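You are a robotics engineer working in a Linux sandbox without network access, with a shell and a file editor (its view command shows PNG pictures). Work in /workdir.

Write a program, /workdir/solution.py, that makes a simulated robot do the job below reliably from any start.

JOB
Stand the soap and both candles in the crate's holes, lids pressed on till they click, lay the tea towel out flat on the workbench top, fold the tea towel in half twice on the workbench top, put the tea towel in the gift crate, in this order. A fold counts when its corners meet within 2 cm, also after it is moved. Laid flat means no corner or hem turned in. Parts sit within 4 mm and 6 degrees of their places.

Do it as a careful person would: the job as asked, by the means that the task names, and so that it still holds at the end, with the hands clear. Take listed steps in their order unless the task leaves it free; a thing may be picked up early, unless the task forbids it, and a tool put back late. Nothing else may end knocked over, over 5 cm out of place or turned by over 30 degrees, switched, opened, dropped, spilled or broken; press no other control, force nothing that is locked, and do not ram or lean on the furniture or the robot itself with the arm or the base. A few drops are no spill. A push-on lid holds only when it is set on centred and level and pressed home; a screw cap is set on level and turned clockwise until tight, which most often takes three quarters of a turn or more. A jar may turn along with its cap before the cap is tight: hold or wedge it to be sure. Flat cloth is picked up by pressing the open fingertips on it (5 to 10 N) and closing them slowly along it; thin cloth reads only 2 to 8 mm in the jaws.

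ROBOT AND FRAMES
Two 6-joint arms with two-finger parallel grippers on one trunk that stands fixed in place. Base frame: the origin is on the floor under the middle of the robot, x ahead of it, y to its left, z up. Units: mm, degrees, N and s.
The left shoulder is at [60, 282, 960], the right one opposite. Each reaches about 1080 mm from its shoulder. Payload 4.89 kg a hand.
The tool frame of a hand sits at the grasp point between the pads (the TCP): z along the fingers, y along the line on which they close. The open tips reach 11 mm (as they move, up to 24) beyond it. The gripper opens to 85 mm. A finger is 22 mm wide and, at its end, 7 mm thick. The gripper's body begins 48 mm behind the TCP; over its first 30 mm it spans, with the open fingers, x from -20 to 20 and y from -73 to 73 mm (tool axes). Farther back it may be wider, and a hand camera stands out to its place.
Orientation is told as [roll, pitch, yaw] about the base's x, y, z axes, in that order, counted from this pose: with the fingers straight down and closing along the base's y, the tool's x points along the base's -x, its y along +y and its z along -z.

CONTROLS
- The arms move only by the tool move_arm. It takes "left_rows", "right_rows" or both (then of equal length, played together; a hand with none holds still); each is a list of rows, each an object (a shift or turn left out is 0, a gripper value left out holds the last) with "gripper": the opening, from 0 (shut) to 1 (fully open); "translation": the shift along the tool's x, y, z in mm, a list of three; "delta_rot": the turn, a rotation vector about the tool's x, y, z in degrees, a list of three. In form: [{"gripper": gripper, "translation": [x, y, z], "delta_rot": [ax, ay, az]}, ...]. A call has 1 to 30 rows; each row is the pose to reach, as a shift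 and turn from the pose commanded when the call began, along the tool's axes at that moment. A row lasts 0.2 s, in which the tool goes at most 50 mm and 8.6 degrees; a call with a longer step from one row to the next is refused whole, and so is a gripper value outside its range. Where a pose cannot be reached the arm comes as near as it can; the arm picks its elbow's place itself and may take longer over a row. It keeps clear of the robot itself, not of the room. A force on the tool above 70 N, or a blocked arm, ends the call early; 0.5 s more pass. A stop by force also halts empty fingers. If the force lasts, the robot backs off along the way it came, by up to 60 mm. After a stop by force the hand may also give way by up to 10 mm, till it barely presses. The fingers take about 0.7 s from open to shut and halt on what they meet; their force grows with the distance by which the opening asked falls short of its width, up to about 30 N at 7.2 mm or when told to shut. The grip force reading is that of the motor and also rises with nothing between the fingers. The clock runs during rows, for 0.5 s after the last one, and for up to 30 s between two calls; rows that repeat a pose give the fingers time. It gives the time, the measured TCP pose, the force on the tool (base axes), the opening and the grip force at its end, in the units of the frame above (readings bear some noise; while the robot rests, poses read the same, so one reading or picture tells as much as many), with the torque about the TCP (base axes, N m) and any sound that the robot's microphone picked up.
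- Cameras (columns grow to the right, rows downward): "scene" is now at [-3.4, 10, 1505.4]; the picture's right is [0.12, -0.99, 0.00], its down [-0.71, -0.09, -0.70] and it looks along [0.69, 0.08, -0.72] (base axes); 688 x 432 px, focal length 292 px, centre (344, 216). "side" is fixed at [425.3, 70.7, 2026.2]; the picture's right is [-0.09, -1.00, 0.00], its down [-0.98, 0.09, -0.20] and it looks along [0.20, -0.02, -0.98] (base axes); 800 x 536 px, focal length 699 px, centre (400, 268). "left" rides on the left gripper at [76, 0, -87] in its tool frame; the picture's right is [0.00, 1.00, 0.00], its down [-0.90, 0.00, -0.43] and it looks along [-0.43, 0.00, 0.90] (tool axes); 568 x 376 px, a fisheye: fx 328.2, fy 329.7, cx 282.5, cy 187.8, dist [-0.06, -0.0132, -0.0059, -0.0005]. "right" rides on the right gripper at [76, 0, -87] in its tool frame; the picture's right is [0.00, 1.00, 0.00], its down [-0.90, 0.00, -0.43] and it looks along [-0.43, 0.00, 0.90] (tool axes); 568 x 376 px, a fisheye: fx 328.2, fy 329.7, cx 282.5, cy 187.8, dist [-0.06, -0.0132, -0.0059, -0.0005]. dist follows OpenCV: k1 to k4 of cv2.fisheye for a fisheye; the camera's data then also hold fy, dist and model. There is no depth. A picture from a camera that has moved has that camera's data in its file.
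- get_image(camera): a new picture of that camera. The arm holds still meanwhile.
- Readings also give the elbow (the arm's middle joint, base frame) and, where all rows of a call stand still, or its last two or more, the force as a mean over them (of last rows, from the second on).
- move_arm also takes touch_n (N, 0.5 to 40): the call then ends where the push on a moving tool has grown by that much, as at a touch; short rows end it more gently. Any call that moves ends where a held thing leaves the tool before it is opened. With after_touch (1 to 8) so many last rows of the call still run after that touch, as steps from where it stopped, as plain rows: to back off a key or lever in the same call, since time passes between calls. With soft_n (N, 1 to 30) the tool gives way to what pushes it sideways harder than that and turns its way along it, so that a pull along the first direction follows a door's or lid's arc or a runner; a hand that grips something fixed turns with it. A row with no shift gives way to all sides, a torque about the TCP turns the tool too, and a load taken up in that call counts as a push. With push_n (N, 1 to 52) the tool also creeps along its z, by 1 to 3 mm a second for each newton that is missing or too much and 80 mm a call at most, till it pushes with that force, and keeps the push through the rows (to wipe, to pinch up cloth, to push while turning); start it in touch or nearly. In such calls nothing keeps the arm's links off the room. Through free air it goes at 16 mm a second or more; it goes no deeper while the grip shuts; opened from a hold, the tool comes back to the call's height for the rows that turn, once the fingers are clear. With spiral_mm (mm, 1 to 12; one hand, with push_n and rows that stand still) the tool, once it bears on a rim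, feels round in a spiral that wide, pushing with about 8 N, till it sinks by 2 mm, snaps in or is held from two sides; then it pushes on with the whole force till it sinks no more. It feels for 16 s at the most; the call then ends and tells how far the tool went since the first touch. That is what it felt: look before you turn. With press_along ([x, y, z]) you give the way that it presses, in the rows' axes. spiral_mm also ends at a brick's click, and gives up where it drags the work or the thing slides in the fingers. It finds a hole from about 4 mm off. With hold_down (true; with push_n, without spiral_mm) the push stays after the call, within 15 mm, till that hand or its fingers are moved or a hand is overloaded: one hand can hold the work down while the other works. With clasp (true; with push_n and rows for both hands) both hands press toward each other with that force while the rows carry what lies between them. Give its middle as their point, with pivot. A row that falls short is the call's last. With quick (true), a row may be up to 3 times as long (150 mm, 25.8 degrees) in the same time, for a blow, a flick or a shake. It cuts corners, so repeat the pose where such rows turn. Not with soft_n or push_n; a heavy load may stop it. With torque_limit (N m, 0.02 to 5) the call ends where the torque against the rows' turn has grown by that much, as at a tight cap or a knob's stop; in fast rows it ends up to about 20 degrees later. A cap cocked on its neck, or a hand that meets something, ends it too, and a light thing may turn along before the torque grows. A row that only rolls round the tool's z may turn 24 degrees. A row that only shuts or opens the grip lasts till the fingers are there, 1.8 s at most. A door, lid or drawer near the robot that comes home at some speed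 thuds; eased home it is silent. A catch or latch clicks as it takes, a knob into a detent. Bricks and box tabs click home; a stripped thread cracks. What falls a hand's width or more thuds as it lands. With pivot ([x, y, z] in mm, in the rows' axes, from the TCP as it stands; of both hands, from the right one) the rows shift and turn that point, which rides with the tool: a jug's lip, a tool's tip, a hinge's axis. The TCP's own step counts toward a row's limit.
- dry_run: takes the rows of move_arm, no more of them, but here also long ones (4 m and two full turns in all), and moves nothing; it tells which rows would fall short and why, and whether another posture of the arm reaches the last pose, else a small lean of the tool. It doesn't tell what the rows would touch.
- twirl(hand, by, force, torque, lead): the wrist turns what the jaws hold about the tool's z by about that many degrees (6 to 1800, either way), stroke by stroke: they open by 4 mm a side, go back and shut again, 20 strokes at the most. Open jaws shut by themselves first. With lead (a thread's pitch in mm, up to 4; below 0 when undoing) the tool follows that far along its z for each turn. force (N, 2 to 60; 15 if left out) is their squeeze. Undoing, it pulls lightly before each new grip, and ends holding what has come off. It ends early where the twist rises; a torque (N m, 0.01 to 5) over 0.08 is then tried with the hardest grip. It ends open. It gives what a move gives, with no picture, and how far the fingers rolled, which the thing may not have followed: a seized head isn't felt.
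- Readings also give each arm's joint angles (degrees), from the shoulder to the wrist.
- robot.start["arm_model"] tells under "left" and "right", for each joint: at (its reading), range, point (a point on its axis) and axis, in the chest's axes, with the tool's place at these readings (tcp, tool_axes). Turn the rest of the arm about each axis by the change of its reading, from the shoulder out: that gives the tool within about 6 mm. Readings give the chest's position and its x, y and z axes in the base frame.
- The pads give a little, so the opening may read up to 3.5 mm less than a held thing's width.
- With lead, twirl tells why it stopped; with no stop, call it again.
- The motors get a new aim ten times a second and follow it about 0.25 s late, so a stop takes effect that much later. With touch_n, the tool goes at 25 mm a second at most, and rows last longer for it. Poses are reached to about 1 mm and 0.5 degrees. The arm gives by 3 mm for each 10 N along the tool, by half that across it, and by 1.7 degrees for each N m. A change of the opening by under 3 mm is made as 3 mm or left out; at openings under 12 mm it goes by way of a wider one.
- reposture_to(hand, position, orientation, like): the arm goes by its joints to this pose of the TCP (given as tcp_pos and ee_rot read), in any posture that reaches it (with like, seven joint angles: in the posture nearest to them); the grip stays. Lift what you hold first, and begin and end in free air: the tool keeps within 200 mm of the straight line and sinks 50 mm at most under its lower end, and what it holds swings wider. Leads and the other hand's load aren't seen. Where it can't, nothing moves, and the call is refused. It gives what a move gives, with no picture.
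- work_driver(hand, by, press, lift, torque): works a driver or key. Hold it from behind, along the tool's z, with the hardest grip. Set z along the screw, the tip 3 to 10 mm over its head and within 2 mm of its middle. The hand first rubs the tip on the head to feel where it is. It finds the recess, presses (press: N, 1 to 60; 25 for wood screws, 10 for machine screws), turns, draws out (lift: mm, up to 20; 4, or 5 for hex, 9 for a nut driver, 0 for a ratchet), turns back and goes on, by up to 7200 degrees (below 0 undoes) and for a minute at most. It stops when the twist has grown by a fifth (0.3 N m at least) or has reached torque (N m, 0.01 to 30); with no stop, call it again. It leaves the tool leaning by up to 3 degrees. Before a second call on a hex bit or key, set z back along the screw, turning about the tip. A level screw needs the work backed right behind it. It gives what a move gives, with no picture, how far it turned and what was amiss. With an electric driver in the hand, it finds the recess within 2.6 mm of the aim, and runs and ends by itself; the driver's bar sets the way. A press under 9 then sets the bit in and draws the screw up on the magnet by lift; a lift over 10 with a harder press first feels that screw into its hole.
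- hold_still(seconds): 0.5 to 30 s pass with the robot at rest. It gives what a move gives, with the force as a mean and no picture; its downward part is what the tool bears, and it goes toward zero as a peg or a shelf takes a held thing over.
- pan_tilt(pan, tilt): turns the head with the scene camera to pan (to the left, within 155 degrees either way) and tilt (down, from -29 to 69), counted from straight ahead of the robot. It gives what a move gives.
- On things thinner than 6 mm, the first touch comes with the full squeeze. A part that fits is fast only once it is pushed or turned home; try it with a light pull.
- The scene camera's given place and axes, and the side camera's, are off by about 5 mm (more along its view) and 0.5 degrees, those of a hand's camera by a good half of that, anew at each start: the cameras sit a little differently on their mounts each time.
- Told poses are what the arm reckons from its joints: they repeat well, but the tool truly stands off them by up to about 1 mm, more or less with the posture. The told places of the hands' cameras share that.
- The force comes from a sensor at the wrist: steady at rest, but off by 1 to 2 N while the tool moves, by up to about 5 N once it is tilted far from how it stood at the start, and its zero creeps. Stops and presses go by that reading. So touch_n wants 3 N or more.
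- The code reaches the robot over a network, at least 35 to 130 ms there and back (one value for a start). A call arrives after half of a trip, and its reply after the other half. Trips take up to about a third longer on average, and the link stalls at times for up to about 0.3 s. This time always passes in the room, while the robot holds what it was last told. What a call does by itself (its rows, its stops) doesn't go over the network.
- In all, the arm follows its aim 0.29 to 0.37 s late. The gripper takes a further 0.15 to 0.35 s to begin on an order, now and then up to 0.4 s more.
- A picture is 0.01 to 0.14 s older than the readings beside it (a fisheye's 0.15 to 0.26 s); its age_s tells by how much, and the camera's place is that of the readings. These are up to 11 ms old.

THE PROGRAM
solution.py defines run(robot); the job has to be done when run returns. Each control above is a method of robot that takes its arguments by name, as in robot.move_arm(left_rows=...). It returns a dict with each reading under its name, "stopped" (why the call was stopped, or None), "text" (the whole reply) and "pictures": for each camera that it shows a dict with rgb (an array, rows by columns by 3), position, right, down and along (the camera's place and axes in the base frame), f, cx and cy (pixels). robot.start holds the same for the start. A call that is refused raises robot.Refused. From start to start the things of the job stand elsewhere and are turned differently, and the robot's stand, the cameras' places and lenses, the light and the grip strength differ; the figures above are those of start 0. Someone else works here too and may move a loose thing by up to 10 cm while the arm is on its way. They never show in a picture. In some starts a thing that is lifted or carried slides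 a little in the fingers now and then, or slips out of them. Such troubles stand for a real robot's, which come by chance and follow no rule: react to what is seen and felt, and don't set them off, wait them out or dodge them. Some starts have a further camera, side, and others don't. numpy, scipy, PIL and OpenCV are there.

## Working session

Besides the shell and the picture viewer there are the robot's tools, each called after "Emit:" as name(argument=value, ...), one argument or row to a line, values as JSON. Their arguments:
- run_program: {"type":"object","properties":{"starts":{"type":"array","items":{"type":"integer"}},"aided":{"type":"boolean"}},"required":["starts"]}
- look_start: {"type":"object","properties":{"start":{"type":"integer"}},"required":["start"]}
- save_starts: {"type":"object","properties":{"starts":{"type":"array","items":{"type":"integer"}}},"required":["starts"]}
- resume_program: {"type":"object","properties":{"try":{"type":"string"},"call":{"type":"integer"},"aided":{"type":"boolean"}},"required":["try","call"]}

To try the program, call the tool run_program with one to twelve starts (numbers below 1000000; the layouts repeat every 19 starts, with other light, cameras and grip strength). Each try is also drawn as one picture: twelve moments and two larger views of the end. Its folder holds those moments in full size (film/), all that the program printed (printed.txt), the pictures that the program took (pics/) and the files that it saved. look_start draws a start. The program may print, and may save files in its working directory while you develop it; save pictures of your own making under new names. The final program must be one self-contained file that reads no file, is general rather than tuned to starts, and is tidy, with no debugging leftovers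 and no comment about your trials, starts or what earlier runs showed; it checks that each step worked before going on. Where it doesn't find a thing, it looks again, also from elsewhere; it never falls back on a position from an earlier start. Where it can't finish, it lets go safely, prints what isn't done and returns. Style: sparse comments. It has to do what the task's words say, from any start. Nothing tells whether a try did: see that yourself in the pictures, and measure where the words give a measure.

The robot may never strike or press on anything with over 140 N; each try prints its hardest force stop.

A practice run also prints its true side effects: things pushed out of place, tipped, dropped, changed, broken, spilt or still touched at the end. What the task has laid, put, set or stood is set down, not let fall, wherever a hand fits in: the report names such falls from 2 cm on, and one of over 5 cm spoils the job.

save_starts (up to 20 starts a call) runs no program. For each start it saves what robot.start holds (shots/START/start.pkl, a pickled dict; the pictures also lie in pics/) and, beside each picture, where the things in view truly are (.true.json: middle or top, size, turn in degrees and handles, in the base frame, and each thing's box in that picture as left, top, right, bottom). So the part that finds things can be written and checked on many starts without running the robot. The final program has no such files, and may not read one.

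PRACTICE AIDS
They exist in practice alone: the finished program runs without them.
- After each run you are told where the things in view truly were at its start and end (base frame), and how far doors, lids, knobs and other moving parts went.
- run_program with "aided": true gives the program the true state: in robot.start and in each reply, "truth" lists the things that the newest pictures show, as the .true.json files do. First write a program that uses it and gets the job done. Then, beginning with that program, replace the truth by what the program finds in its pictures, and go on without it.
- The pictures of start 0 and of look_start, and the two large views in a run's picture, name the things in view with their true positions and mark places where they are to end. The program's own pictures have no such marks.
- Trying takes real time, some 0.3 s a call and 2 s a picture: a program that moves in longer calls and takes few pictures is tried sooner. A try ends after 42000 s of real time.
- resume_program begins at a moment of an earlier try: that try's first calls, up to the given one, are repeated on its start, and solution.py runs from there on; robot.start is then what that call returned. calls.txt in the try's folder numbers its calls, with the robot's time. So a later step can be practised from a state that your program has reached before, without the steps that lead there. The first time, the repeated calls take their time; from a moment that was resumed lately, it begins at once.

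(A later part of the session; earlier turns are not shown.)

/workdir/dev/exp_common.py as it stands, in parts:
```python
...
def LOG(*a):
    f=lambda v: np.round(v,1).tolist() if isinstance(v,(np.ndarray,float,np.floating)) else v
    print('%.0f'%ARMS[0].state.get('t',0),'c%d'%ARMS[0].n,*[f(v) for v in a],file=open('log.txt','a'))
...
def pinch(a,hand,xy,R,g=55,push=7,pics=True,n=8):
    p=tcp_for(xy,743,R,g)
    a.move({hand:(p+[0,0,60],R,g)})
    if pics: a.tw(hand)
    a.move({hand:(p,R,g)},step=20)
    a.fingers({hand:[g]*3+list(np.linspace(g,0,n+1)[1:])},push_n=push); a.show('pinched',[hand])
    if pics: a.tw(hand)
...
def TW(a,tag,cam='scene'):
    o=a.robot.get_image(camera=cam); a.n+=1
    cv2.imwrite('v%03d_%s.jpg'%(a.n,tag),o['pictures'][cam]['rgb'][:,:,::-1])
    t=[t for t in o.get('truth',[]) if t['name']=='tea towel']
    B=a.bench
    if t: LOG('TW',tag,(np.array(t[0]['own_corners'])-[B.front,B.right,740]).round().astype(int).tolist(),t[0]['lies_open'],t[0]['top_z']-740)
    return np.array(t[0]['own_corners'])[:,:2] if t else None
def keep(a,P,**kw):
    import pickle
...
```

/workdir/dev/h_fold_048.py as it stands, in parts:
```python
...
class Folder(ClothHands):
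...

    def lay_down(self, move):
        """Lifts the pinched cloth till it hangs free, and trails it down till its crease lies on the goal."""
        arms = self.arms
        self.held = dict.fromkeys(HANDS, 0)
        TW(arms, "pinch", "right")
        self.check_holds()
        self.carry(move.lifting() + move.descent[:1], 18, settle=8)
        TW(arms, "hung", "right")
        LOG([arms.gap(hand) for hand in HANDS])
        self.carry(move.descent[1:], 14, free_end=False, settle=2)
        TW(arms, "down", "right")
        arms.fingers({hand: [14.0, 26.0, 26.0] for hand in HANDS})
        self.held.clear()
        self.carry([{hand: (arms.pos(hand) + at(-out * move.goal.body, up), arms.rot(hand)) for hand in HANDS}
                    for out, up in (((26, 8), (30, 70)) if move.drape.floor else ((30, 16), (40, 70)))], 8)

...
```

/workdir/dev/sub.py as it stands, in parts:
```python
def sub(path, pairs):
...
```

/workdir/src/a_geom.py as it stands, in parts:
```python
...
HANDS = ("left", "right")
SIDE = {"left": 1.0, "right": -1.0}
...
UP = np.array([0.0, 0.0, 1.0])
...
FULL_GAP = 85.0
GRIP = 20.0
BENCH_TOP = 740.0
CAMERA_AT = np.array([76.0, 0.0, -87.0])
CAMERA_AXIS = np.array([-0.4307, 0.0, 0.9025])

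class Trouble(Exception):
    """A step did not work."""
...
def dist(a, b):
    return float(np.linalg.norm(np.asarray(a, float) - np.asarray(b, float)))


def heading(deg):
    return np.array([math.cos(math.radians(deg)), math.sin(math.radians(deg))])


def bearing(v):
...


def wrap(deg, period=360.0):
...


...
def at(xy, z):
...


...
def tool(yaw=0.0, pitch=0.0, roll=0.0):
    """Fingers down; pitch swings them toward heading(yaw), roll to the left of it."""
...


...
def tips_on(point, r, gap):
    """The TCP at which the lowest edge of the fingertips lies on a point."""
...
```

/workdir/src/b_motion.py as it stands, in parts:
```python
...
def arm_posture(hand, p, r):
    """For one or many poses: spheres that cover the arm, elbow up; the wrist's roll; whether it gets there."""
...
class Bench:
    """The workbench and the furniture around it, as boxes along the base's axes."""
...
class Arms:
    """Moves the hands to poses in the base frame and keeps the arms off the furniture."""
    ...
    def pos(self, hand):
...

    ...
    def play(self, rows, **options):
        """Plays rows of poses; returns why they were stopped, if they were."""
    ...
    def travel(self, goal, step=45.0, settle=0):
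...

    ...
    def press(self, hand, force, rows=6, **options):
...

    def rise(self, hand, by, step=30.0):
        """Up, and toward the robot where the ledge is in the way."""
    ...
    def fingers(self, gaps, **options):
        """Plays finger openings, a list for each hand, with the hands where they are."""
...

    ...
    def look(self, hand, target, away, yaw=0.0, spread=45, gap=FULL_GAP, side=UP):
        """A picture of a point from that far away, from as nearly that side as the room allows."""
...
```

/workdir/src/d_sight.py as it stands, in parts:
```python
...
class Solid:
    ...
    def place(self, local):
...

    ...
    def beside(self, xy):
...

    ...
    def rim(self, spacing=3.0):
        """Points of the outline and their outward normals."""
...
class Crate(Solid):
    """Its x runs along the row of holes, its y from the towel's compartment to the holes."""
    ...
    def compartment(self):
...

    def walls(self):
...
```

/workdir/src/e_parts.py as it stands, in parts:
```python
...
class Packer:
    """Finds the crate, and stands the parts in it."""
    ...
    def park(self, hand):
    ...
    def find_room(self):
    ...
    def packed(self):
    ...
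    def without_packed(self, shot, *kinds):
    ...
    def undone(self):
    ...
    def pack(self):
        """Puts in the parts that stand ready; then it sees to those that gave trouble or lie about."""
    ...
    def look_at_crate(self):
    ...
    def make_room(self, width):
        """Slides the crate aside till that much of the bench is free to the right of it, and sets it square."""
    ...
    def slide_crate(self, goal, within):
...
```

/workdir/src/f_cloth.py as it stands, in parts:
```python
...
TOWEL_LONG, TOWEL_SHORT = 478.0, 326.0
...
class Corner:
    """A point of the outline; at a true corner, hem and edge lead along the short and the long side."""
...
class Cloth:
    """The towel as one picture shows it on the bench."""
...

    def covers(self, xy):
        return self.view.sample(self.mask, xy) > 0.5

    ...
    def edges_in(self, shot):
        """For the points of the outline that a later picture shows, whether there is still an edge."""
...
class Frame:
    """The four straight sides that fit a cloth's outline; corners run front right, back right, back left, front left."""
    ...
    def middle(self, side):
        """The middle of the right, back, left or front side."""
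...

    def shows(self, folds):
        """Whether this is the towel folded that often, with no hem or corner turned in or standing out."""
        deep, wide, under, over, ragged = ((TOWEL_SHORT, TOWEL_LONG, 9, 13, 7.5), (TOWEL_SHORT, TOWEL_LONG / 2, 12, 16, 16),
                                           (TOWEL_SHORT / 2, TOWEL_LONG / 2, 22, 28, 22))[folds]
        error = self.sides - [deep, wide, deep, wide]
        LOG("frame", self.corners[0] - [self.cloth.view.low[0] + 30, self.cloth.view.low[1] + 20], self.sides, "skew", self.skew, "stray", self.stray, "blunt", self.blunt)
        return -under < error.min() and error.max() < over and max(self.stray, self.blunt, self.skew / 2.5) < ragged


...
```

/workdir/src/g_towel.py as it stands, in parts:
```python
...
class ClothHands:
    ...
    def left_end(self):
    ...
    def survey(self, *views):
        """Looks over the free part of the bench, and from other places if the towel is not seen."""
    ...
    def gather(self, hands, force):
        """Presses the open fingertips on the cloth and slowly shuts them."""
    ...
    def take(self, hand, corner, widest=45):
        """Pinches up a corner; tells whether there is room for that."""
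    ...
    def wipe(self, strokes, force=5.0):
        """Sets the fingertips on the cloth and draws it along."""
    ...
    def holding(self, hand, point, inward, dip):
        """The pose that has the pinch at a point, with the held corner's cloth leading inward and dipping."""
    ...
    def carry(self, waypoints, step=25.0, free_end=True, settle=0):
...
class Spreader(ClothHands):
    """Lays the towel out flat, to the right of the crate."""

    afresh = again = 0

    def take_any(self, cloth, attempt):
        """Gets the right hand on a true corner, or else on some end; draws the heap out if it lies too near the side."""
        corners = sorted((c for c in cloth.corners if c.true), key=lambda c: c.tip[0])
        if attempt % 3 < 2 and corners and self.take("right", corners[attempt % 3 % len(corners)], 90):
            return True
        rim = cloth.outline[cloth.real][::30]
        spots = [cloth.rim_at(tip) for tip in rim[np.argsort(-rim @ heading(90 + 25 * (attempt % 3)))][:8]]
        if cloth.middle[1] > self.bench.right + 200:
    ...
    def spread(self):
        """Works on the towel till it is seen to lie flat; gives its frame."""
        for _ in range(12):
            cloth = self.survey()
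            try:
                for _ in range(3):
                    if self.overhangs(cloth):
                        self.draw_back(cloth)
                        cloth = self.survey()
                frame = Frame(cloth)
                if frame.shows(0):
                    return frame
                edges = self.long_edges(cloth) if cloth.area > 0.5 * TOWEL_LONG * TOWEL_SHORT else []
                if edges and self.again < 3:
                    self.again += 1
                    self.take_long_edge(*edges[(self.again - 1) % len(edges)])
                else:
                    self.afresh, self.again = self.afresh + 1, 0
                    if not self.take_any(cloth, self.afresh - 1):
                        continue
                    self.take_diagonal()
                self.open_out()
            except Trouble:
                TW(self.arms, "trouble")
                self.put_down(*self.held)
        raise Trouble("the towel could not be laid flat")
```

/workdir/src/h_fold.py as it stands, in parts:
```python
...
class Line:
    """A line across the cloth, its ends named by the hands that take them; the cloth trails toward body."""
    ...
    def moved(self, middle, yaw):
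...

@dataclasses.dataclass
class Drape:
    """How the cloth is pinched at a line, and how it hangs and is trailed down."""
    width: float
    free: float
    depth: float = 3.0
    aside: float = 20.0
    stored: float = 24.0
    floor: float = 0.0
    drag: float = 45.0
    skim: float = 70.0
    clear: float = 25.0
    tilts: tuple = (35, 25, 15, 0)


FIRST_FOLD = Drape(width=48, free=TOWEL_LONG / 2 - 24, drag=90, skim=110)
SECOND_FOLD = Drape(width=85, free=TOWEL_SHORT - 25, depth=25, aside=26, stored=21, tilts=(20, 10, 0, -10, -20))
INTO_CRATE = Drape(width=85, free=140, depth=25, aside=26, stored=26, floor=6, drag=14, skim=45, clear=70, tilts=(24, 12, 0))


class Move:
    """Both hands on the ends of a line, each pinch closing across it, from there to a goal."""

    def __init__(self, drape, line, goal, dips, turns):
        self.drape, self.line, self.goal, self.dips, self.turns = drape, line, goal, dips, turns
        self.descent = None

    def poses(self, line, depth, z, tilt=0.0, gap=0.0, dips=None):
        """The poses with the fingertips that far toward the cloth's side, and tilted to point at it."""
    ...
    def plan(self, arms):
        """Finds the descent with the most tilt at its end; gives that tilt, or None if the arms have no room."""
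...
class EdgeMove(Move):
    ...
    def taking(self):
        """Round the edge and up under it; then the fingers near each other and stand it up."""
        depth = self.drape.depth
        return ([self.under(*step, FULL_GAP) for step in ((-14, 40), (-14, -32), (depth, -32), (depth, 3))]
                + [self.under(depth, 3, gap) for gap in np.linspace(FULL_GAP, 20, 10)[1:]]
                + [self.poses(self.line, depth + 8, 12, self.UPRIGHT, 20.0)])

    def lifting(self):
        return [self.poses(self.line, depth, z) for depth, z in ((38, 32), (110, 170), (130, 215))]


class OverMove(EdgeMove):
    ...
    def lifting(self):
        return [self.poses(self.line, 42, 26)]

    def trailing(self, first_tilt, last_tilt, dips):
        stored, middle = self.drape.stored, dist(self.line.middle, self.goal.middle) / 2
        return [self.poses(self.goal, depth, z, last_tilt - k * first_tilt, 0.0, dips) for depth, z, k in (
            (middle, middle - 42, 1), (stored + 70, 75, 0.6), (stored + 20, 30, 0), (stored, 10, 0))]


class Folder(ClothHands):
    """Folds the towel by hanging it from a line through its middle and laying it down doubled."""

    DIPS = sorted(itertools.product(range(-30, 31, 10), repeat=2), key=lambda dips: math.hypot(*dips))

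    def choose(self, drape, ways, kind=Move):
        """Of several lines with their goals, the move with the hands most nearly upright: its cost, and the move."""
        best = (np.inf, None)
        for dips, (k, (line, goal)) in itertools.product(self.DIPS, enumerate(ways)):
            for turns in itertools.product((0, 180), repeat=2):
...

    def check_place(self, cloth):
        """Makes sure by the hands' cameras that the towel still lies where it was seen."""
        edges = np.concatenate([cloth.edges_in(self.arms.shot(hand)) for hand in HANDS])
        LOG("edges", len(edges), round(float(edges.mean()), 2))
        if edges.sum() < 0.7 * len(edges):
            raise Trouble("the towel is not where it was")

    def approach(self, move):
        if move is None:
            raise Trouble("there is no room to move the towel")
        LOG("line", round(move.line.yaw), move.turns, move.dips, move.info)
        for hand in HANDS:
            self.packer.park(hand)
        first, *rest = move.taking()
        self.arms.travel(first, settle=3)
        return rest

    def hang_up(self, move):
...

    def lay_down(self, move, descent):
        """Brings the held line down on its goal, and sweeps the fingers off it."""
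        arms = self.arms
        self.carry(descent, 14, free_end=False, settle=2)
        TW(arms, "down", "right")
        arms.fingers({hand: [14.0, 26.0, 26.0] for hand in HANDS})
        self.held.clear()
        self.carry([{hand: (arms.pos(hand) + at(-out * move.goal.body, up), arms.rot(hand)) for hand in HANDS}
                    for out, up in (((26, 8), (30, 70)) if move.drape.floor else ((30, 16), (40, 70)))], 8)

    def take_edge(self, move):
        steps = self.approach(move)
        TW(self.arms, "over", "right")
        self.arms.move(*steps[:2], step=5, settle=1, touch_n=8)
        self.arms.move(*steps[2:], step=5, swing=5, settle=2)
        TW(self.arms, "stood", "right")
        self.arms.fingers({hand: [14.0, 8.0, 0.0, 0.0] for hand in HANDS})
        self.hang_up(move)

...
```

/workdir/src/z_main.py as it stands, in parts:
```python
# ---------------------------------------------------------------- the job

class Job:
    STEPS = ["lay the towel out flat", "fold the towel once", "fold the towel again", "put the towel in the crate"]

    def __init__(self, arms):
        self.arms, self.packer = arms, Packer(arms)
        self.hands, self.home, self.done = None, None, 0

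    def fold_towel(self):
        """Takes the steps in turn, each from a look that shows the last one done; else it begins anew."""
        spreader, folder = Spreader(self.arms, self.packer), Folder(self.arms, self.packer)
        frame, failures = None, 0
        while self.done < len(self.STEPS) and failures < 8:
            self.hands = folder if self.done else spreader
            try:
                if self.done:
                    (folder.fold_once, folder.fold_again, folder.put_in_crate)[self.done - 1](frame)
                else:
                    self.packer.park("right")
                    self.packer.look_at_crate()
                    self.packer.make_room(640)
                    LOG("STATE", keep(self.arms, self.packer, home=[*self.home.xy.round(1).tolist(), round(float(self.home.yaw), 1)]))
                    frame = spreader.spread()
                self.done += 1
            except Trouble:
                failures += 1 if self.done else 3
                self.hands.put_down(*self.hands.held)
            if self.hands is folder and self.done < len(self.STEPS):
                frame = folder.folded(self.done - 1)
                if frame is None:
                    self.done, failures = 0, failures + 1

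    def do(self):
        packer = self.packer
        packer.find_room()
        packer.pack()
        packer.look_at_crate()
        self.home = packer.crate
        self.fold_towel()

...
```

View /workdir/viz/m.png

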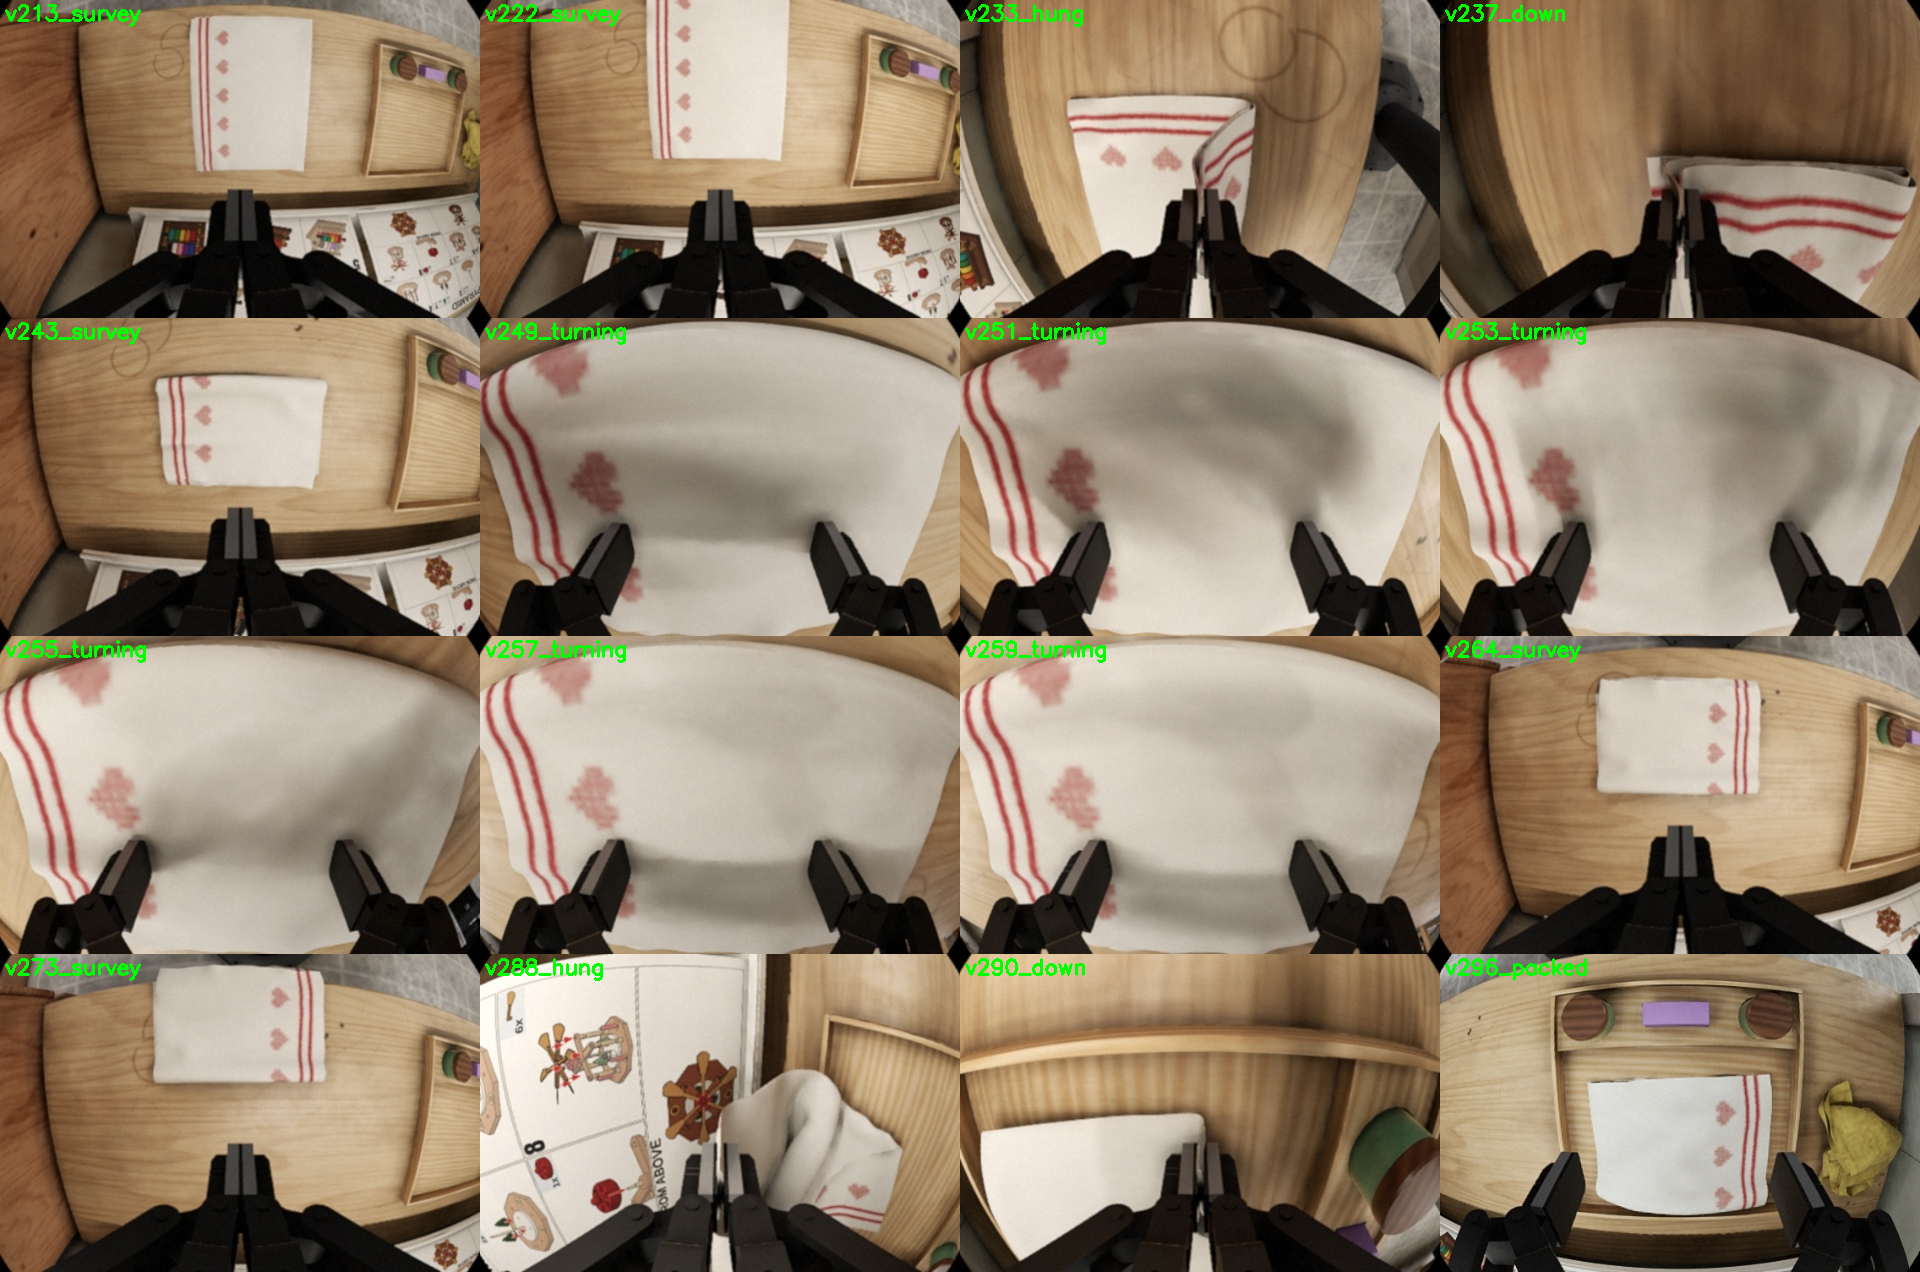

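```bash
cd /workdir/dev; python3 - <<'EOF'
from sub import sub
p='/workdir/src/h_fold.py'
sub(p,[
(('@dataclasses.dataclass','class Move:'),'''@dataclasses.dataclass
class Drape:
    """How the cloth is taken at a line, and how it hangs and is laid down."""
    width: float
    depth: float
    aside: float
    stored: float
    tilts: tuple
    free: float = 0.0
    floor: float = 0.0
    drag: float = 0.0
    skim: float = 0.0
    clear: float = 25.0


FIRST_FOLD = Drape(48, depth=3, aside=20, stored=24, tilts=(35, 25, 15, 0), free=TOWEL_LONG / 2 - 24, drag=90, skim=110)
SECOND_FOLD = Drape(FULL_GAP, depth=28, aside=26, stored=32, tilts=(0, -10, -20))
INTO_CRATE = Drape(FULL_GAP, depth=34, aside=26, stored=35, tilts=(24, 12, 0), free=135, floor=6, drag=14, skim=45, clear=70)


'''),
('((-14, 40), (-14, -32), (depth, -32), (depth, 3))','((-14, 40), (-14, -depth - 4), (depth, -depth - 4), (depth, 3))'),
('for depth, z in ((38, 32), (110, 170), (130, 215))]','for depth, z in ((47, 32), (115, 165), (135, 210))]'),
('[self.poses(self.line, 42, 26)]','[self.poses(self.line, 45, 26)]'),
('(middle, middle - 42, 1)','(middle, middle - 45, 1)'),
('''    """Folds the towel by hanging it from a line through its middle and laying it down doubled."""''','''    """Folds the flat towel twice, and lays it in the crate."""'''),
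('''    def approach(self, move):
        if move is None:''','''    def approach(self, move, cloth):
        """Brings the hands over the line; gives the steps from there to the pinch."""
        if move is None:'''),
('''        self.arms.travel(first, settle=3)
        return rest''','''        self.arms.travel(first, settle=3)
        self.check_place(cloth)
        return rest'''),
('''    def lay_down(self, move, descent):''','''    def lay_down(self, move):'''),
('self.carry(descent, 14,','self.carry(move.descent[1:], 14,'),
(('    def take_edge(self, move):',None),'''    def move_edge(self, move, cloth):
        steps = self.approach(move, cloth)
        self.arms.move(*steps[:2], step=5, settle=1, touch_n=8)
        self.arms.move(*steps[2:], step=5, swing=5, settle=2)
        TW(self.arms, "stood", "right")
        self.arms.fingers({hand: [14.0, 8.0, 0.0, 0.0] for hand in HANDS})
        self.hang_up(move)
        self.lay_down(move)

    def handy_y(self):
        """Where along the bench both hands get at the folded towel best."""
        return max(self.bench.right + 330, min(self.left_end() - 190, -110))

    def draw_to_edge(self, frame, drape):
        """Slides the towel till its front edge stands out over the bench's; gives that edge, the back one and the towel."""
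        line, deep = Line(frame.corners[0], frame.corners[3]), frame.sides[[0, 2]].mean()
        edge = line.moved([self.bench.front - drape.depth - 6, max(line.middle[1], self.handy_y())], 90)
        for _ in range(3):
            inside = max(58, self.bench.front + 22 - line.middle[0])
            self.wipe({hand: [each.ends[hand] - 25 * SIDE[hand] * each.way + inside * each.body for each in (line, edge)]
                       for hand in HANDS})
            frame = Frame(self.survey(("right", 0.55 * deep, edge.middle[1] - self.bench.right, 280 + 0.6 * deep)))
            back = Line(frame.corners[1], frame.corners[2])
            line = line.moved(back.middle - deep * back.body, line.yaw + wrap(frame.yaw() - line.yaw))
            LOG("edge", line.middle - edge.middle, line.yaw, back.length - edge.length)
            if abs(back.length - edge.length) > 14 or dist(line.middle, edge.middle) > 110:
                break
            if abs(line.middle[0] - edge.middle[0]) < 6 and abs(line.yaw - 90) < 3:
                return edge.moved([edge.middle[0], line.middle[1]], 90), edge.moved(back.middle, back.yaw), frame.cloth
        raise Trouble("the towel did not slide to the edge")

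    def fold_once(self, frame):
        """Pinches both ends of the middle line at once, and trails the hanging halves down."""
        lines = {0: Line(frame.middle(3), frame.middle(1)), 180: Line(frame.middle(1), frame.middle(3), -1)}
        move = self.choose(FIRST_FOLD, [(line, line.moved([self.bench.front + 178, self.bench.right + y], yaw))
                                        for y in (500, 460, 420) for yaw, line in lines.items()])[1]
        self.arms.move(self.approach(move, frame.cloth)[0], step=15)
        self.gather(HANDS, 10)
        self.hang_up(move)
        self.lay_down(move)

    def fold_again(self, frame):
        """Takes both layers by the front edge, and lays that on the back edge."""
        edge, back, cloth = self.draw_to_edge(frame, SECOND_FOLD)
        self.move_edge(self.choose(SECOND_FOLD, [(edge, Line(*back.ends.values(), -1))], OverMove)[1], cloth)

    def folded(self, times):
        """The towel's frame, if it is seen to be folded that often with its corners together."""
        frame = Frame(self.survey(*[("right", 170, 370, 420)] * (times == 2)))
        if not frame.shows(times):
            raise Trouble("the towel does not lie as it should")
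        return frame

    def turn_round(self, frame):
        """Spins the folded towel by half a turn under the open fingertips."""
        arms, bench, yaw = self.arms, self.bench, frame.yaw() - 90
        shares = (0, *np.linspace(0, 1, 5), 1)
        spots = [frame.corners.mean(0), *[(bench.front + 165, self.handy_y())] * 5, (bench.front + 125, self.handy_y())]
        for start, way in itertools.product((0, 180, 90, -90), (1, -1)):
            path = [{"right": (tips_on(at(xy, bench.top + 8), r, FULL_GAP), r)} for xy, share in zip(spots, shares)
                    for r in [tool(yaw + start + share * (180 * way - yaw))]]
            spins = [arm_posture("right", *step["right"])[2] for step in path]
            if min(map(arms.clearance, path)) > 10 and abs(np.diff(spins)).max() < 90:
                break
        else:
            raise Trouble("there is no room to turn the towel")
        p, r = path[0]["right"]
        arms.travel({"right": (p + 70 * UP, r, FULL_GAP)}, settle=3)
        self.check_place(frame.cloth, ["right"])
        arms.move(path[0], step=15)
        arms.press("right", 8, 5)
        rows = arms.plan([{"right": (at(step["right"][0], arms.pos("right")[2]), step["right"][1])} for step in path[1:]], 6, 4)
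        arms.play(rows + rows[-1:] * 2, push_n=8)
        arms.rise("right", 45, 15)

    def way_into(self, line, crate):
        """The towel's line with its goal in a crate, which is taken to stand there from now on."""
        self.packer.crate, room = crate, crate.compartment()
        self.bench.loose = crate.walls() + self.packer.packed()
        yaw = line.yaw + wrap(room.yaw - line.yaw, 180)
        return [(line, line.moved(room.xy + 78 * heading(yaw + 90), yaw))]

    def put_in_crate(self, frame):
        """Takes the folded towel by its open edge, with the four corners in one hand, and lays it in the compartment."""
        packer = self.packer
        if frame.cloth.print_middle()[1] < frame.cloth.middle[1]:
            self.turn_round(frame)
            frame = self.folded(2)
        crate, (edge, _, cloth) = packer.crate, self.draw_to_edge(frame, INTO_CRATE)
        spare = crate.rim()[0][:, 1].min() - edge.ends["left"][1] - 50
        spots = (Crate(crate.xy - [0, by], crate.yaw) for by in (0, 50, 100, 150) if by < spare)
        spot = next((spot for spot in spots if self.choose(INTO_CRATE, self.way_into(edge, spot), EdgeMove)[0] < 32), crate)
        LOG("bring", spot.xy - crate.xy)
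        packer.crate = crate
        packer.park("right")
        packer.slide_crate(spot, 20)
        self.move_edge(self.choose(INTO_CRATE, self.way_into(edge, packer.crate), EdgeMove)[1], cloth)

    def seen_in_crate(self):
        """The towel, if it is seen in or about the compartment."""
        packer = self.packer
        packer.park("right")
        packer.look_at_crate()
        room = packer.crate.compartment()
        shot = self.arms.look("left", at(room.xy, Crate.FLOOR), 360, gap=0.0)
        TW(self.arms, "packed", "left")
        cloth = shot and Cloth(packer.without_packed(shot, *packer.filled), Bench(self.bench.front, room.xy[1] - 200, Crate.FLOOR + 6))
        return cloth if cloth and cloth.found and (room.beside(cloth.points) < 0).mean() > 0.2 else None

    def is_packed(self, cloth):
        return Frame(cloth).shows(2) and self.packer.crate.compartment().beside(cloth.outline).max() < 8

    def take_out(self, cloth):
        """Lifts the towel out of the crate and puts it on the bench."""
        arms, bench, room = self.arms, self.bench, self.packer.crate.compartment()
        spot = min(cloth.points[ndimage.binary_erosion(cloth.mask, iterations=12)[cloth.mask][::7]], key=lambda xy: dist(xy, room.xy))
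        if not self.take("left", Corner(spot - [0, 38], heading(90)), 90):
            raise Trouble("there is no room to take the towel out of the crate")
        self.carry([{"left": self.holding("left", at(xy, bench.top + z), 90, 0)} for xy, z in (
            ([bench.front + 170, spot[1]], 200), ([bench.front + 170, spot[1]], 470), ([bench.front + 170, bench.right + 400], 470))])
        self.put_down("left")

'''),
('''    def check_place(self, cloth):''','''    def check_place(self, cloth, hands=HANDS):'''),
('cloth.edges_in(self.arms.shot(hand)) for hand in HANDS','cloth.edges_in(self.arms.shot(hand)) for hand in hands'),
])
sub('/workdir/src/f_cloth.py',[
('''    def shows(self, folds):''','''    def yaw(self):
        """Which way it runs from right to left, going by its sides."""
        return bearing(self.middle(1) - self.middle(3)) + 90

    def shows(self, folds):'''),
('''    def covers(self, xy):''','''    def print_middle(self):
        return self.view.place(np.argwhere(self.mask & (self.red > 0.5 * self.red[self.mask].max())).mean(0))

    def covers(self, xy):'''),
])
sub('/workdir/src/g_towel.py',[
('''    afresh = again = 0
''','''    afresh = again = 0
'''),
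('''        for _ in range(12):
            cloth = self.survey()''','''        while self.arms.state["t"] < TIME_LIMIT:
            cloth = self.survey()'''),
])
sub('/workdir/src/a_geom.py',[('BENCH_TOP = 740.0\n','BENCH_TOP = 740.0\nTIME_LIMIT = 2200.0\n')])
open('/workdir/src/z_main.py','w').write('''# ---------------------------------------------------------------- the job

class Job:
    STEPS = ["lay the towel out flat", "fold the towel once", "fold the towel again", "put the towel in the crate"]

    def __init__(self, arms):
        self.arms, self.packer = arms, Packer(arms)
        self.spreader = self.folder = self.home = None
        self.done = 0

    def put_down(self):
        for hands in filter(None, (self.spreader, self.folder)):
            hands.put_down(*hands.held)

    def fold_towel(self):
        """Takes the steps in turn, each from a look that shows the last one done."""
        folder, self.done = self.folder, 0
        self.packer.park("right")
        self.packer.look_at_crate()
        self.packer.make_room(640)
        LOG("STATE", keep(self.arms, self.packer, home=[*self.home.xy.round(1).tolist(), round(float(self.home.yaw), 1)]))
        frame = self.spreader.spread()
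        for folds, step in enumerate((folder.fold_once, folder.fold_again, folder.put_in_crate)):
            self.done = folds + 1
            for last in (False, False, True):
                try:
                    step(frame)
                    break
                except Trouble:
                    if last:
                        raise
                    self.put_down()
                    frame = folder.folded(folds)
            if folds < 2:
                frame = folder.folded(folds + 1)

    def do(self):
        packer = self.packer
        packer.find_room()
        packer.pack()
        packer.look_at_crate()
        self.home = packer.crate
        self.spreader, self.folder = Spreader(self.arms, packer), Folder(self.arms, packer)
        for _ in range(8):
            try:
                self.fold_towel()
            except Trouble:
                self.put_down()
            cloth = self.folder.seen_in_crate()
            if cloth and self.done == 3 and self.folder.is_packed(cloth):
                self.done = 4
                return
            if self.arms.state["t"] > TIME_LIMIT:
                raise Trouble("the time is up")
            if cloth:
                self.folder.take_out(cloth)

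    def tidy_up(self):
        self.put_down()
        if self.home:
            self.packer.park("right")
            self.packer.slide_crate(self.home, 10)
        if self.arms.bench:
            self.packer.park("left")


def run(robot):
    job = Job(Arms(robot))
    for step in (job.do, job.tidy_up):
        try:
            step()
        except Trouble as trouble:
            print("Stopped:", trouble)
    for item in job.packer.undone() + job.STEPS[job.done:]:
        print("Not done:", item)
''')
EOF
sed -n '/^class Box/,/^class Part/p;/^class Solid/,/^class Part/p' ../src/d_sight.py | head -120
```

```text
class Solid:
    """An upright box or cylinder."""

    def __init__(self, xy, yaw, half, radius, top):
        self.xy, self.yaw, self.half, self.radius, self.top = np.array(xy, float), yaw, np.array(half), radius, top

    def place(self, local):
        return self.xy + np.asarray(local, float) @ np.array([heading(self.yaw), heading(self.yaw + 90)])

    def local(self, xy):
        return (np.asarray(xy, float)[..., :2] - self.xy) @ np.array([heading(self.yaw), heading(self.yaw + 90)]).T

    def beside(self, xy):
        past = abs(self.local(xy)) - self.half
        return np.linalg.norm(np.maximum(past, 0), axis=-1) + np.minimum(past.max(-1), 0) - self.radius

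    def gap(self, points):
        return np.hypot(np.maximum(self.beside(points), 0), np.maximum(points[..., 2] - self.top, 0))

    def rim(self, spacing=3.0):
        """Points of the outline and their outward normals."""
        if self.radius:
            t = np.linspace(0, 2 * np.pi, round(2 * np.pi * self.radius / spacing), endpoint=False)
            normals = np.column_stack([np.cos(t), np.sin(t)])
            return self.xy + self.radius * normals, normals
        points, normals = [], []
        for n in np.array([(1, 0), (0, 1), (-1, 0), (0, -1)]):
            reach = abs(normal(n)) @ self.half - 2.5
            for t in np.linspace(-reach, reach, round(2 * reach / spacing) + 1):
                points.append(n * self.half + t * normal(n))
                normals.append(n)
        return self.place(points), self.place(normals) - self.xy

    def shift(self, change):
        self.xy, self.yaw = self.xy + change[:2], self.yaw + change[2]


def moved(points, normals, offsets):
    return points + offsets[..., None] * np.pad(normals, [(0, 0)] * (normals.ndim - 1) + [(0, 1)])


def trace_edges(shot, layer, points, normals, reach, least):
    """For each point, how far out along its normal the layer falls most steeply, and whether it does."""
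    steps = np.arange(-reach - 2, reach + 2.01, 0.25)
    uv = shot.pixels(moved(points[:, None], normals[:, None], steps))
    cells = [uv[..., 1], uv[..., 0]]
    fall = -ndimage.gaussian_filter1d(ndimage.map_coordinates(layer, cells, order=1), 2.4, axis=1, order=1) * 4
    clear = ndimage.map_coordinates(shot.clear().astype(np.uint8), cells, order=0).all(1)
    rows = np.arange(len(points))
    k = np.argmax(fall[:, 8:-8], axis=1) + 8
    before, peak, after = (fall[rows, k + j] for j in (-1, 0, 1))
    offsets = steps[k] + 0.125 * (after - before) / np.maximum(2 * peak - before - after, 1e-6)
    return offsets, clear & (peak > least) & (peak >= before) & (peak >= after)


def snap_to_edges(solid, shot, layer, reaches, least):
    """Moves a solid onto its edges in the picture; tells which of them agree."""
    for reach in reaches:
        points, normals = solid.edges(shot.origin)
        offsets, found = trace_edges(shot, layer, points, normals, reach, least)
        arm = points[:, :2] - solid.xy
        rows = np.column_stack([normals, np.radians(arm[:, 0] * normals[:, 1] - arm[:, 1] * normals[:, 0]),
                                np.ones(len(points))])
        weights = found.astype(float)
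        for scale in (reach, reach / 2, reach / 4, reach / 6):
            change = np.linalg.solve(rows.T @ (rows * weights[:, None]) + np.diag([0.05, 0.05, 0.02, 5.0]),
                                     rows.T @ (weights * offsets * found))
            miss = offsets - rows @ change
            weights = found / (1 + (miss / scale) ** 2) ** 2
        solid.shift(change)
    return found & (abs(miss) < 1.0)


class Crate(Solid):
    """Its x runs along the row of holes, its y from the towel's compartment to the holes."""

    FLOOR, INSERT, RIM = BENCH_TOP + 6, BENCH_TOP + 26, BENCH_TOP + 32

    def __init__(self, xy, yaw):
        super().__init__(xy, yaw, (153.0, 152.0), 0.0, self.RIM)

    def box(self, local, half, top, radius=0.0):
        return Solid(self.place(local), self.yaw, half, radius, top)

    def slot(self):
        return self.box((0, 110), (35.7, 13.0), self.INSERT)

    def holes(self):
        return [self.box((x, 110), (0, 0), self.INSERT, 25.6) for x in (-97, 97)]

    def compartment(self):
        return self.box((0, -35.5), (147, 110.5), self.FLOOR)

    def walls(self):
        return ([self.box((x, 0), (3, 152), self.RIM) for x in (-150, 150)]
                + [self.box((0, y), (153, 3), self.RIM) for y in (-149, 149)]
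                + [self.box((0, 110.5), (147, 35.5), self.INSERT)])

    def level(self, xy, kind):
        """The height of what a loose part would lie on there."""
        if kind == "lid" and min(hole.beside(xy) for hole in self.holes()) < 0:
            return self.FLOOR + 48
        return self.FLOOR if self.compartment().beside(xy) < 0 else self.INSERT if self.beside(xy) < 0 else BENCH_TOP

    def edges(self, _=None):
        """Points at which the lit top faces end, and the way in which it gets darker."""
        points, normals = [], []
        for solid in (self.slot(), *self.holes(), self.box((0, 0), (147, 146), self.RIM)):
            p, n = solid.rim(3.0 if solid.top == self.INSERT else 6.0)
            points.append(np.column_stack([p, np.full(len(p), solid.top)]))
            normals.append(-n)
        p = self.place([(x, 75) for x in range(-135, 136, 6)])
        points.append(np.column_stack([p, np.full(len(p), self.INSERT)]))
        normals.append(np.tile(heading(self.yaw - 90), (len(p), 1)))
        return np.vstack(points), np.vstack(normals)

    def snap(self, shot, reaches=(6, 3, 2)):
        return snap_to_edges(self, shot, shot.layers()["light"], reaches, 0.045).sum()
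```

```bash
cd /workdir; grep -h -B1 " frame " runs/032_*/log.txt runs/03[3-9]*/log.txt runs/04*/log.txt | grep -A1 -E "TW survey.* 0\.[45] " | grep -B1 -E "frame \[.*\] \[3[0-9.]+, 2[2-6][0-9.]+, 3" | grep -v '^--' | cut -d' ' -f3- | paste - - | cut -c10-200 | sort -u | head -30
```

```text
 [[11, 256, 6], [18, 262, 1], [344, 264, 4], [339, 254, 3]] 0.5 15.0	frame [13.2, 256.1] [331.6, 241.6, 330.3, 239.9] skew 2.5 stray 5.0 blunt 4.3
 [[12, 215, 1], [18, 217, 1], [344, 221, 2], [330, 216, 1]] 0.5 15.0	frame [14.2, 210.2] [334.4, 240.4, 328.2, 238.5] skew 3.4 stray 7.4 blunt 9.8
 [[14, 258, 4], [22, 272, 1], [345, 262, 5], [340, 260, 12]] 0.5 23.0	frame [12.6, 252.4] [334.6, 238.0, 327.7, 242.8] skew 0.5 stray 6.7 blunt 9.9
 [[15, 256, 3], [17, 259, 1], [341, 259, 6], [331, 260, 21]] 0.5 21.0	frame [15.4, 250.8] [329.6, 240.8, 330.3, 241.5] skew 2.3 stray 3.1 blunt 4.2
 [[16, 218, 1], [14, 218, 2], [340, 216, 3], [336, 220, 1]] 0.5 9.0	frame [13.0, 211.5] [332.0, 241.2, 330.7, 240.0] skew 0.1 stray 2.5 blunt 4.2
 [[17, 219, 3], [18, 215, 7], [342, 221, 1], [337, 248, 1]] 0.5 21.0	frame [13.2, 212.6] [332.1, 235.2, 330.9, 242.1] skew 0.7 stray 3.8 blunt 5.6
 [[19, 257, 6], [15, 263, 1], [342, 257, 1], [343, 256, 3]] 0.5 11.0	frame [14.2, 253.1] [329.5, 240.1, 328.0, 243.1] skew 1.3 stray 5.5 blunt 6.3
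 [[19, 257, 6], [15, 263, 1], [342, 257, 1], [343, 256, 3]] 0.5 11.0	frame [14.8, 253.1] [330.3, 240.1, 327.8, 243.1] skew 2.2 stray 5.5 blunt 6.5
 [[20, 256, 5], [24, 260, 2], [348, 260, 1], [346, 256, 2]] 0.5 14.0	frame [15.1, 250.2] [331.4, 240.5, 330.2, 240.7] skew 2.4 stray 3.3 blunt 4.6
 [[340, 256, 1], [320, 272, 1], [30, 323, 1], [22, 263, 1]] 0.5 18.0	frame [21.3, 260.8] [322.3, 241.1, 331.9, 236.1] skew 14.3 stray 4.9 blunt 7.2
 [[342, 257, 2], [340, 257, 1], [14, 259, 1], [20, 257, 4]] 0.5 13.0	frame [11.5, 254.5] [332.0, 237.5, 330.9, 239.8] skew 3.4 stray 4.7 blunt 6.1
 [[344, 256, 2], [345, 258, 1], [18, 258, 1], [18, 254, 4]] 0.5 6.0	frame [16.1, 252.8] [328.9, 238.9, 329.0, 239.4] skew 5.5 stray 2.2 blunt 2.5
 [[347, 234, 1], [339, 216, 5], [14, 216, 3], [21, 226, 1]] 0.5 17.0	frame [14.9, 212.5] [335.4, 240.4, 328.4, 241.0] skew 6.5 stray 7.1 blunt 8.0
 [[348, 259, 7], [326, 272, 1], [16, 260, 2], [24, 255, 6]] 0.5 12.0	frame [13.2, 250.9] [339.9, 238.4, 328.4, 241.9] skew 5.4 stray 6.8 blunt 9.2
```

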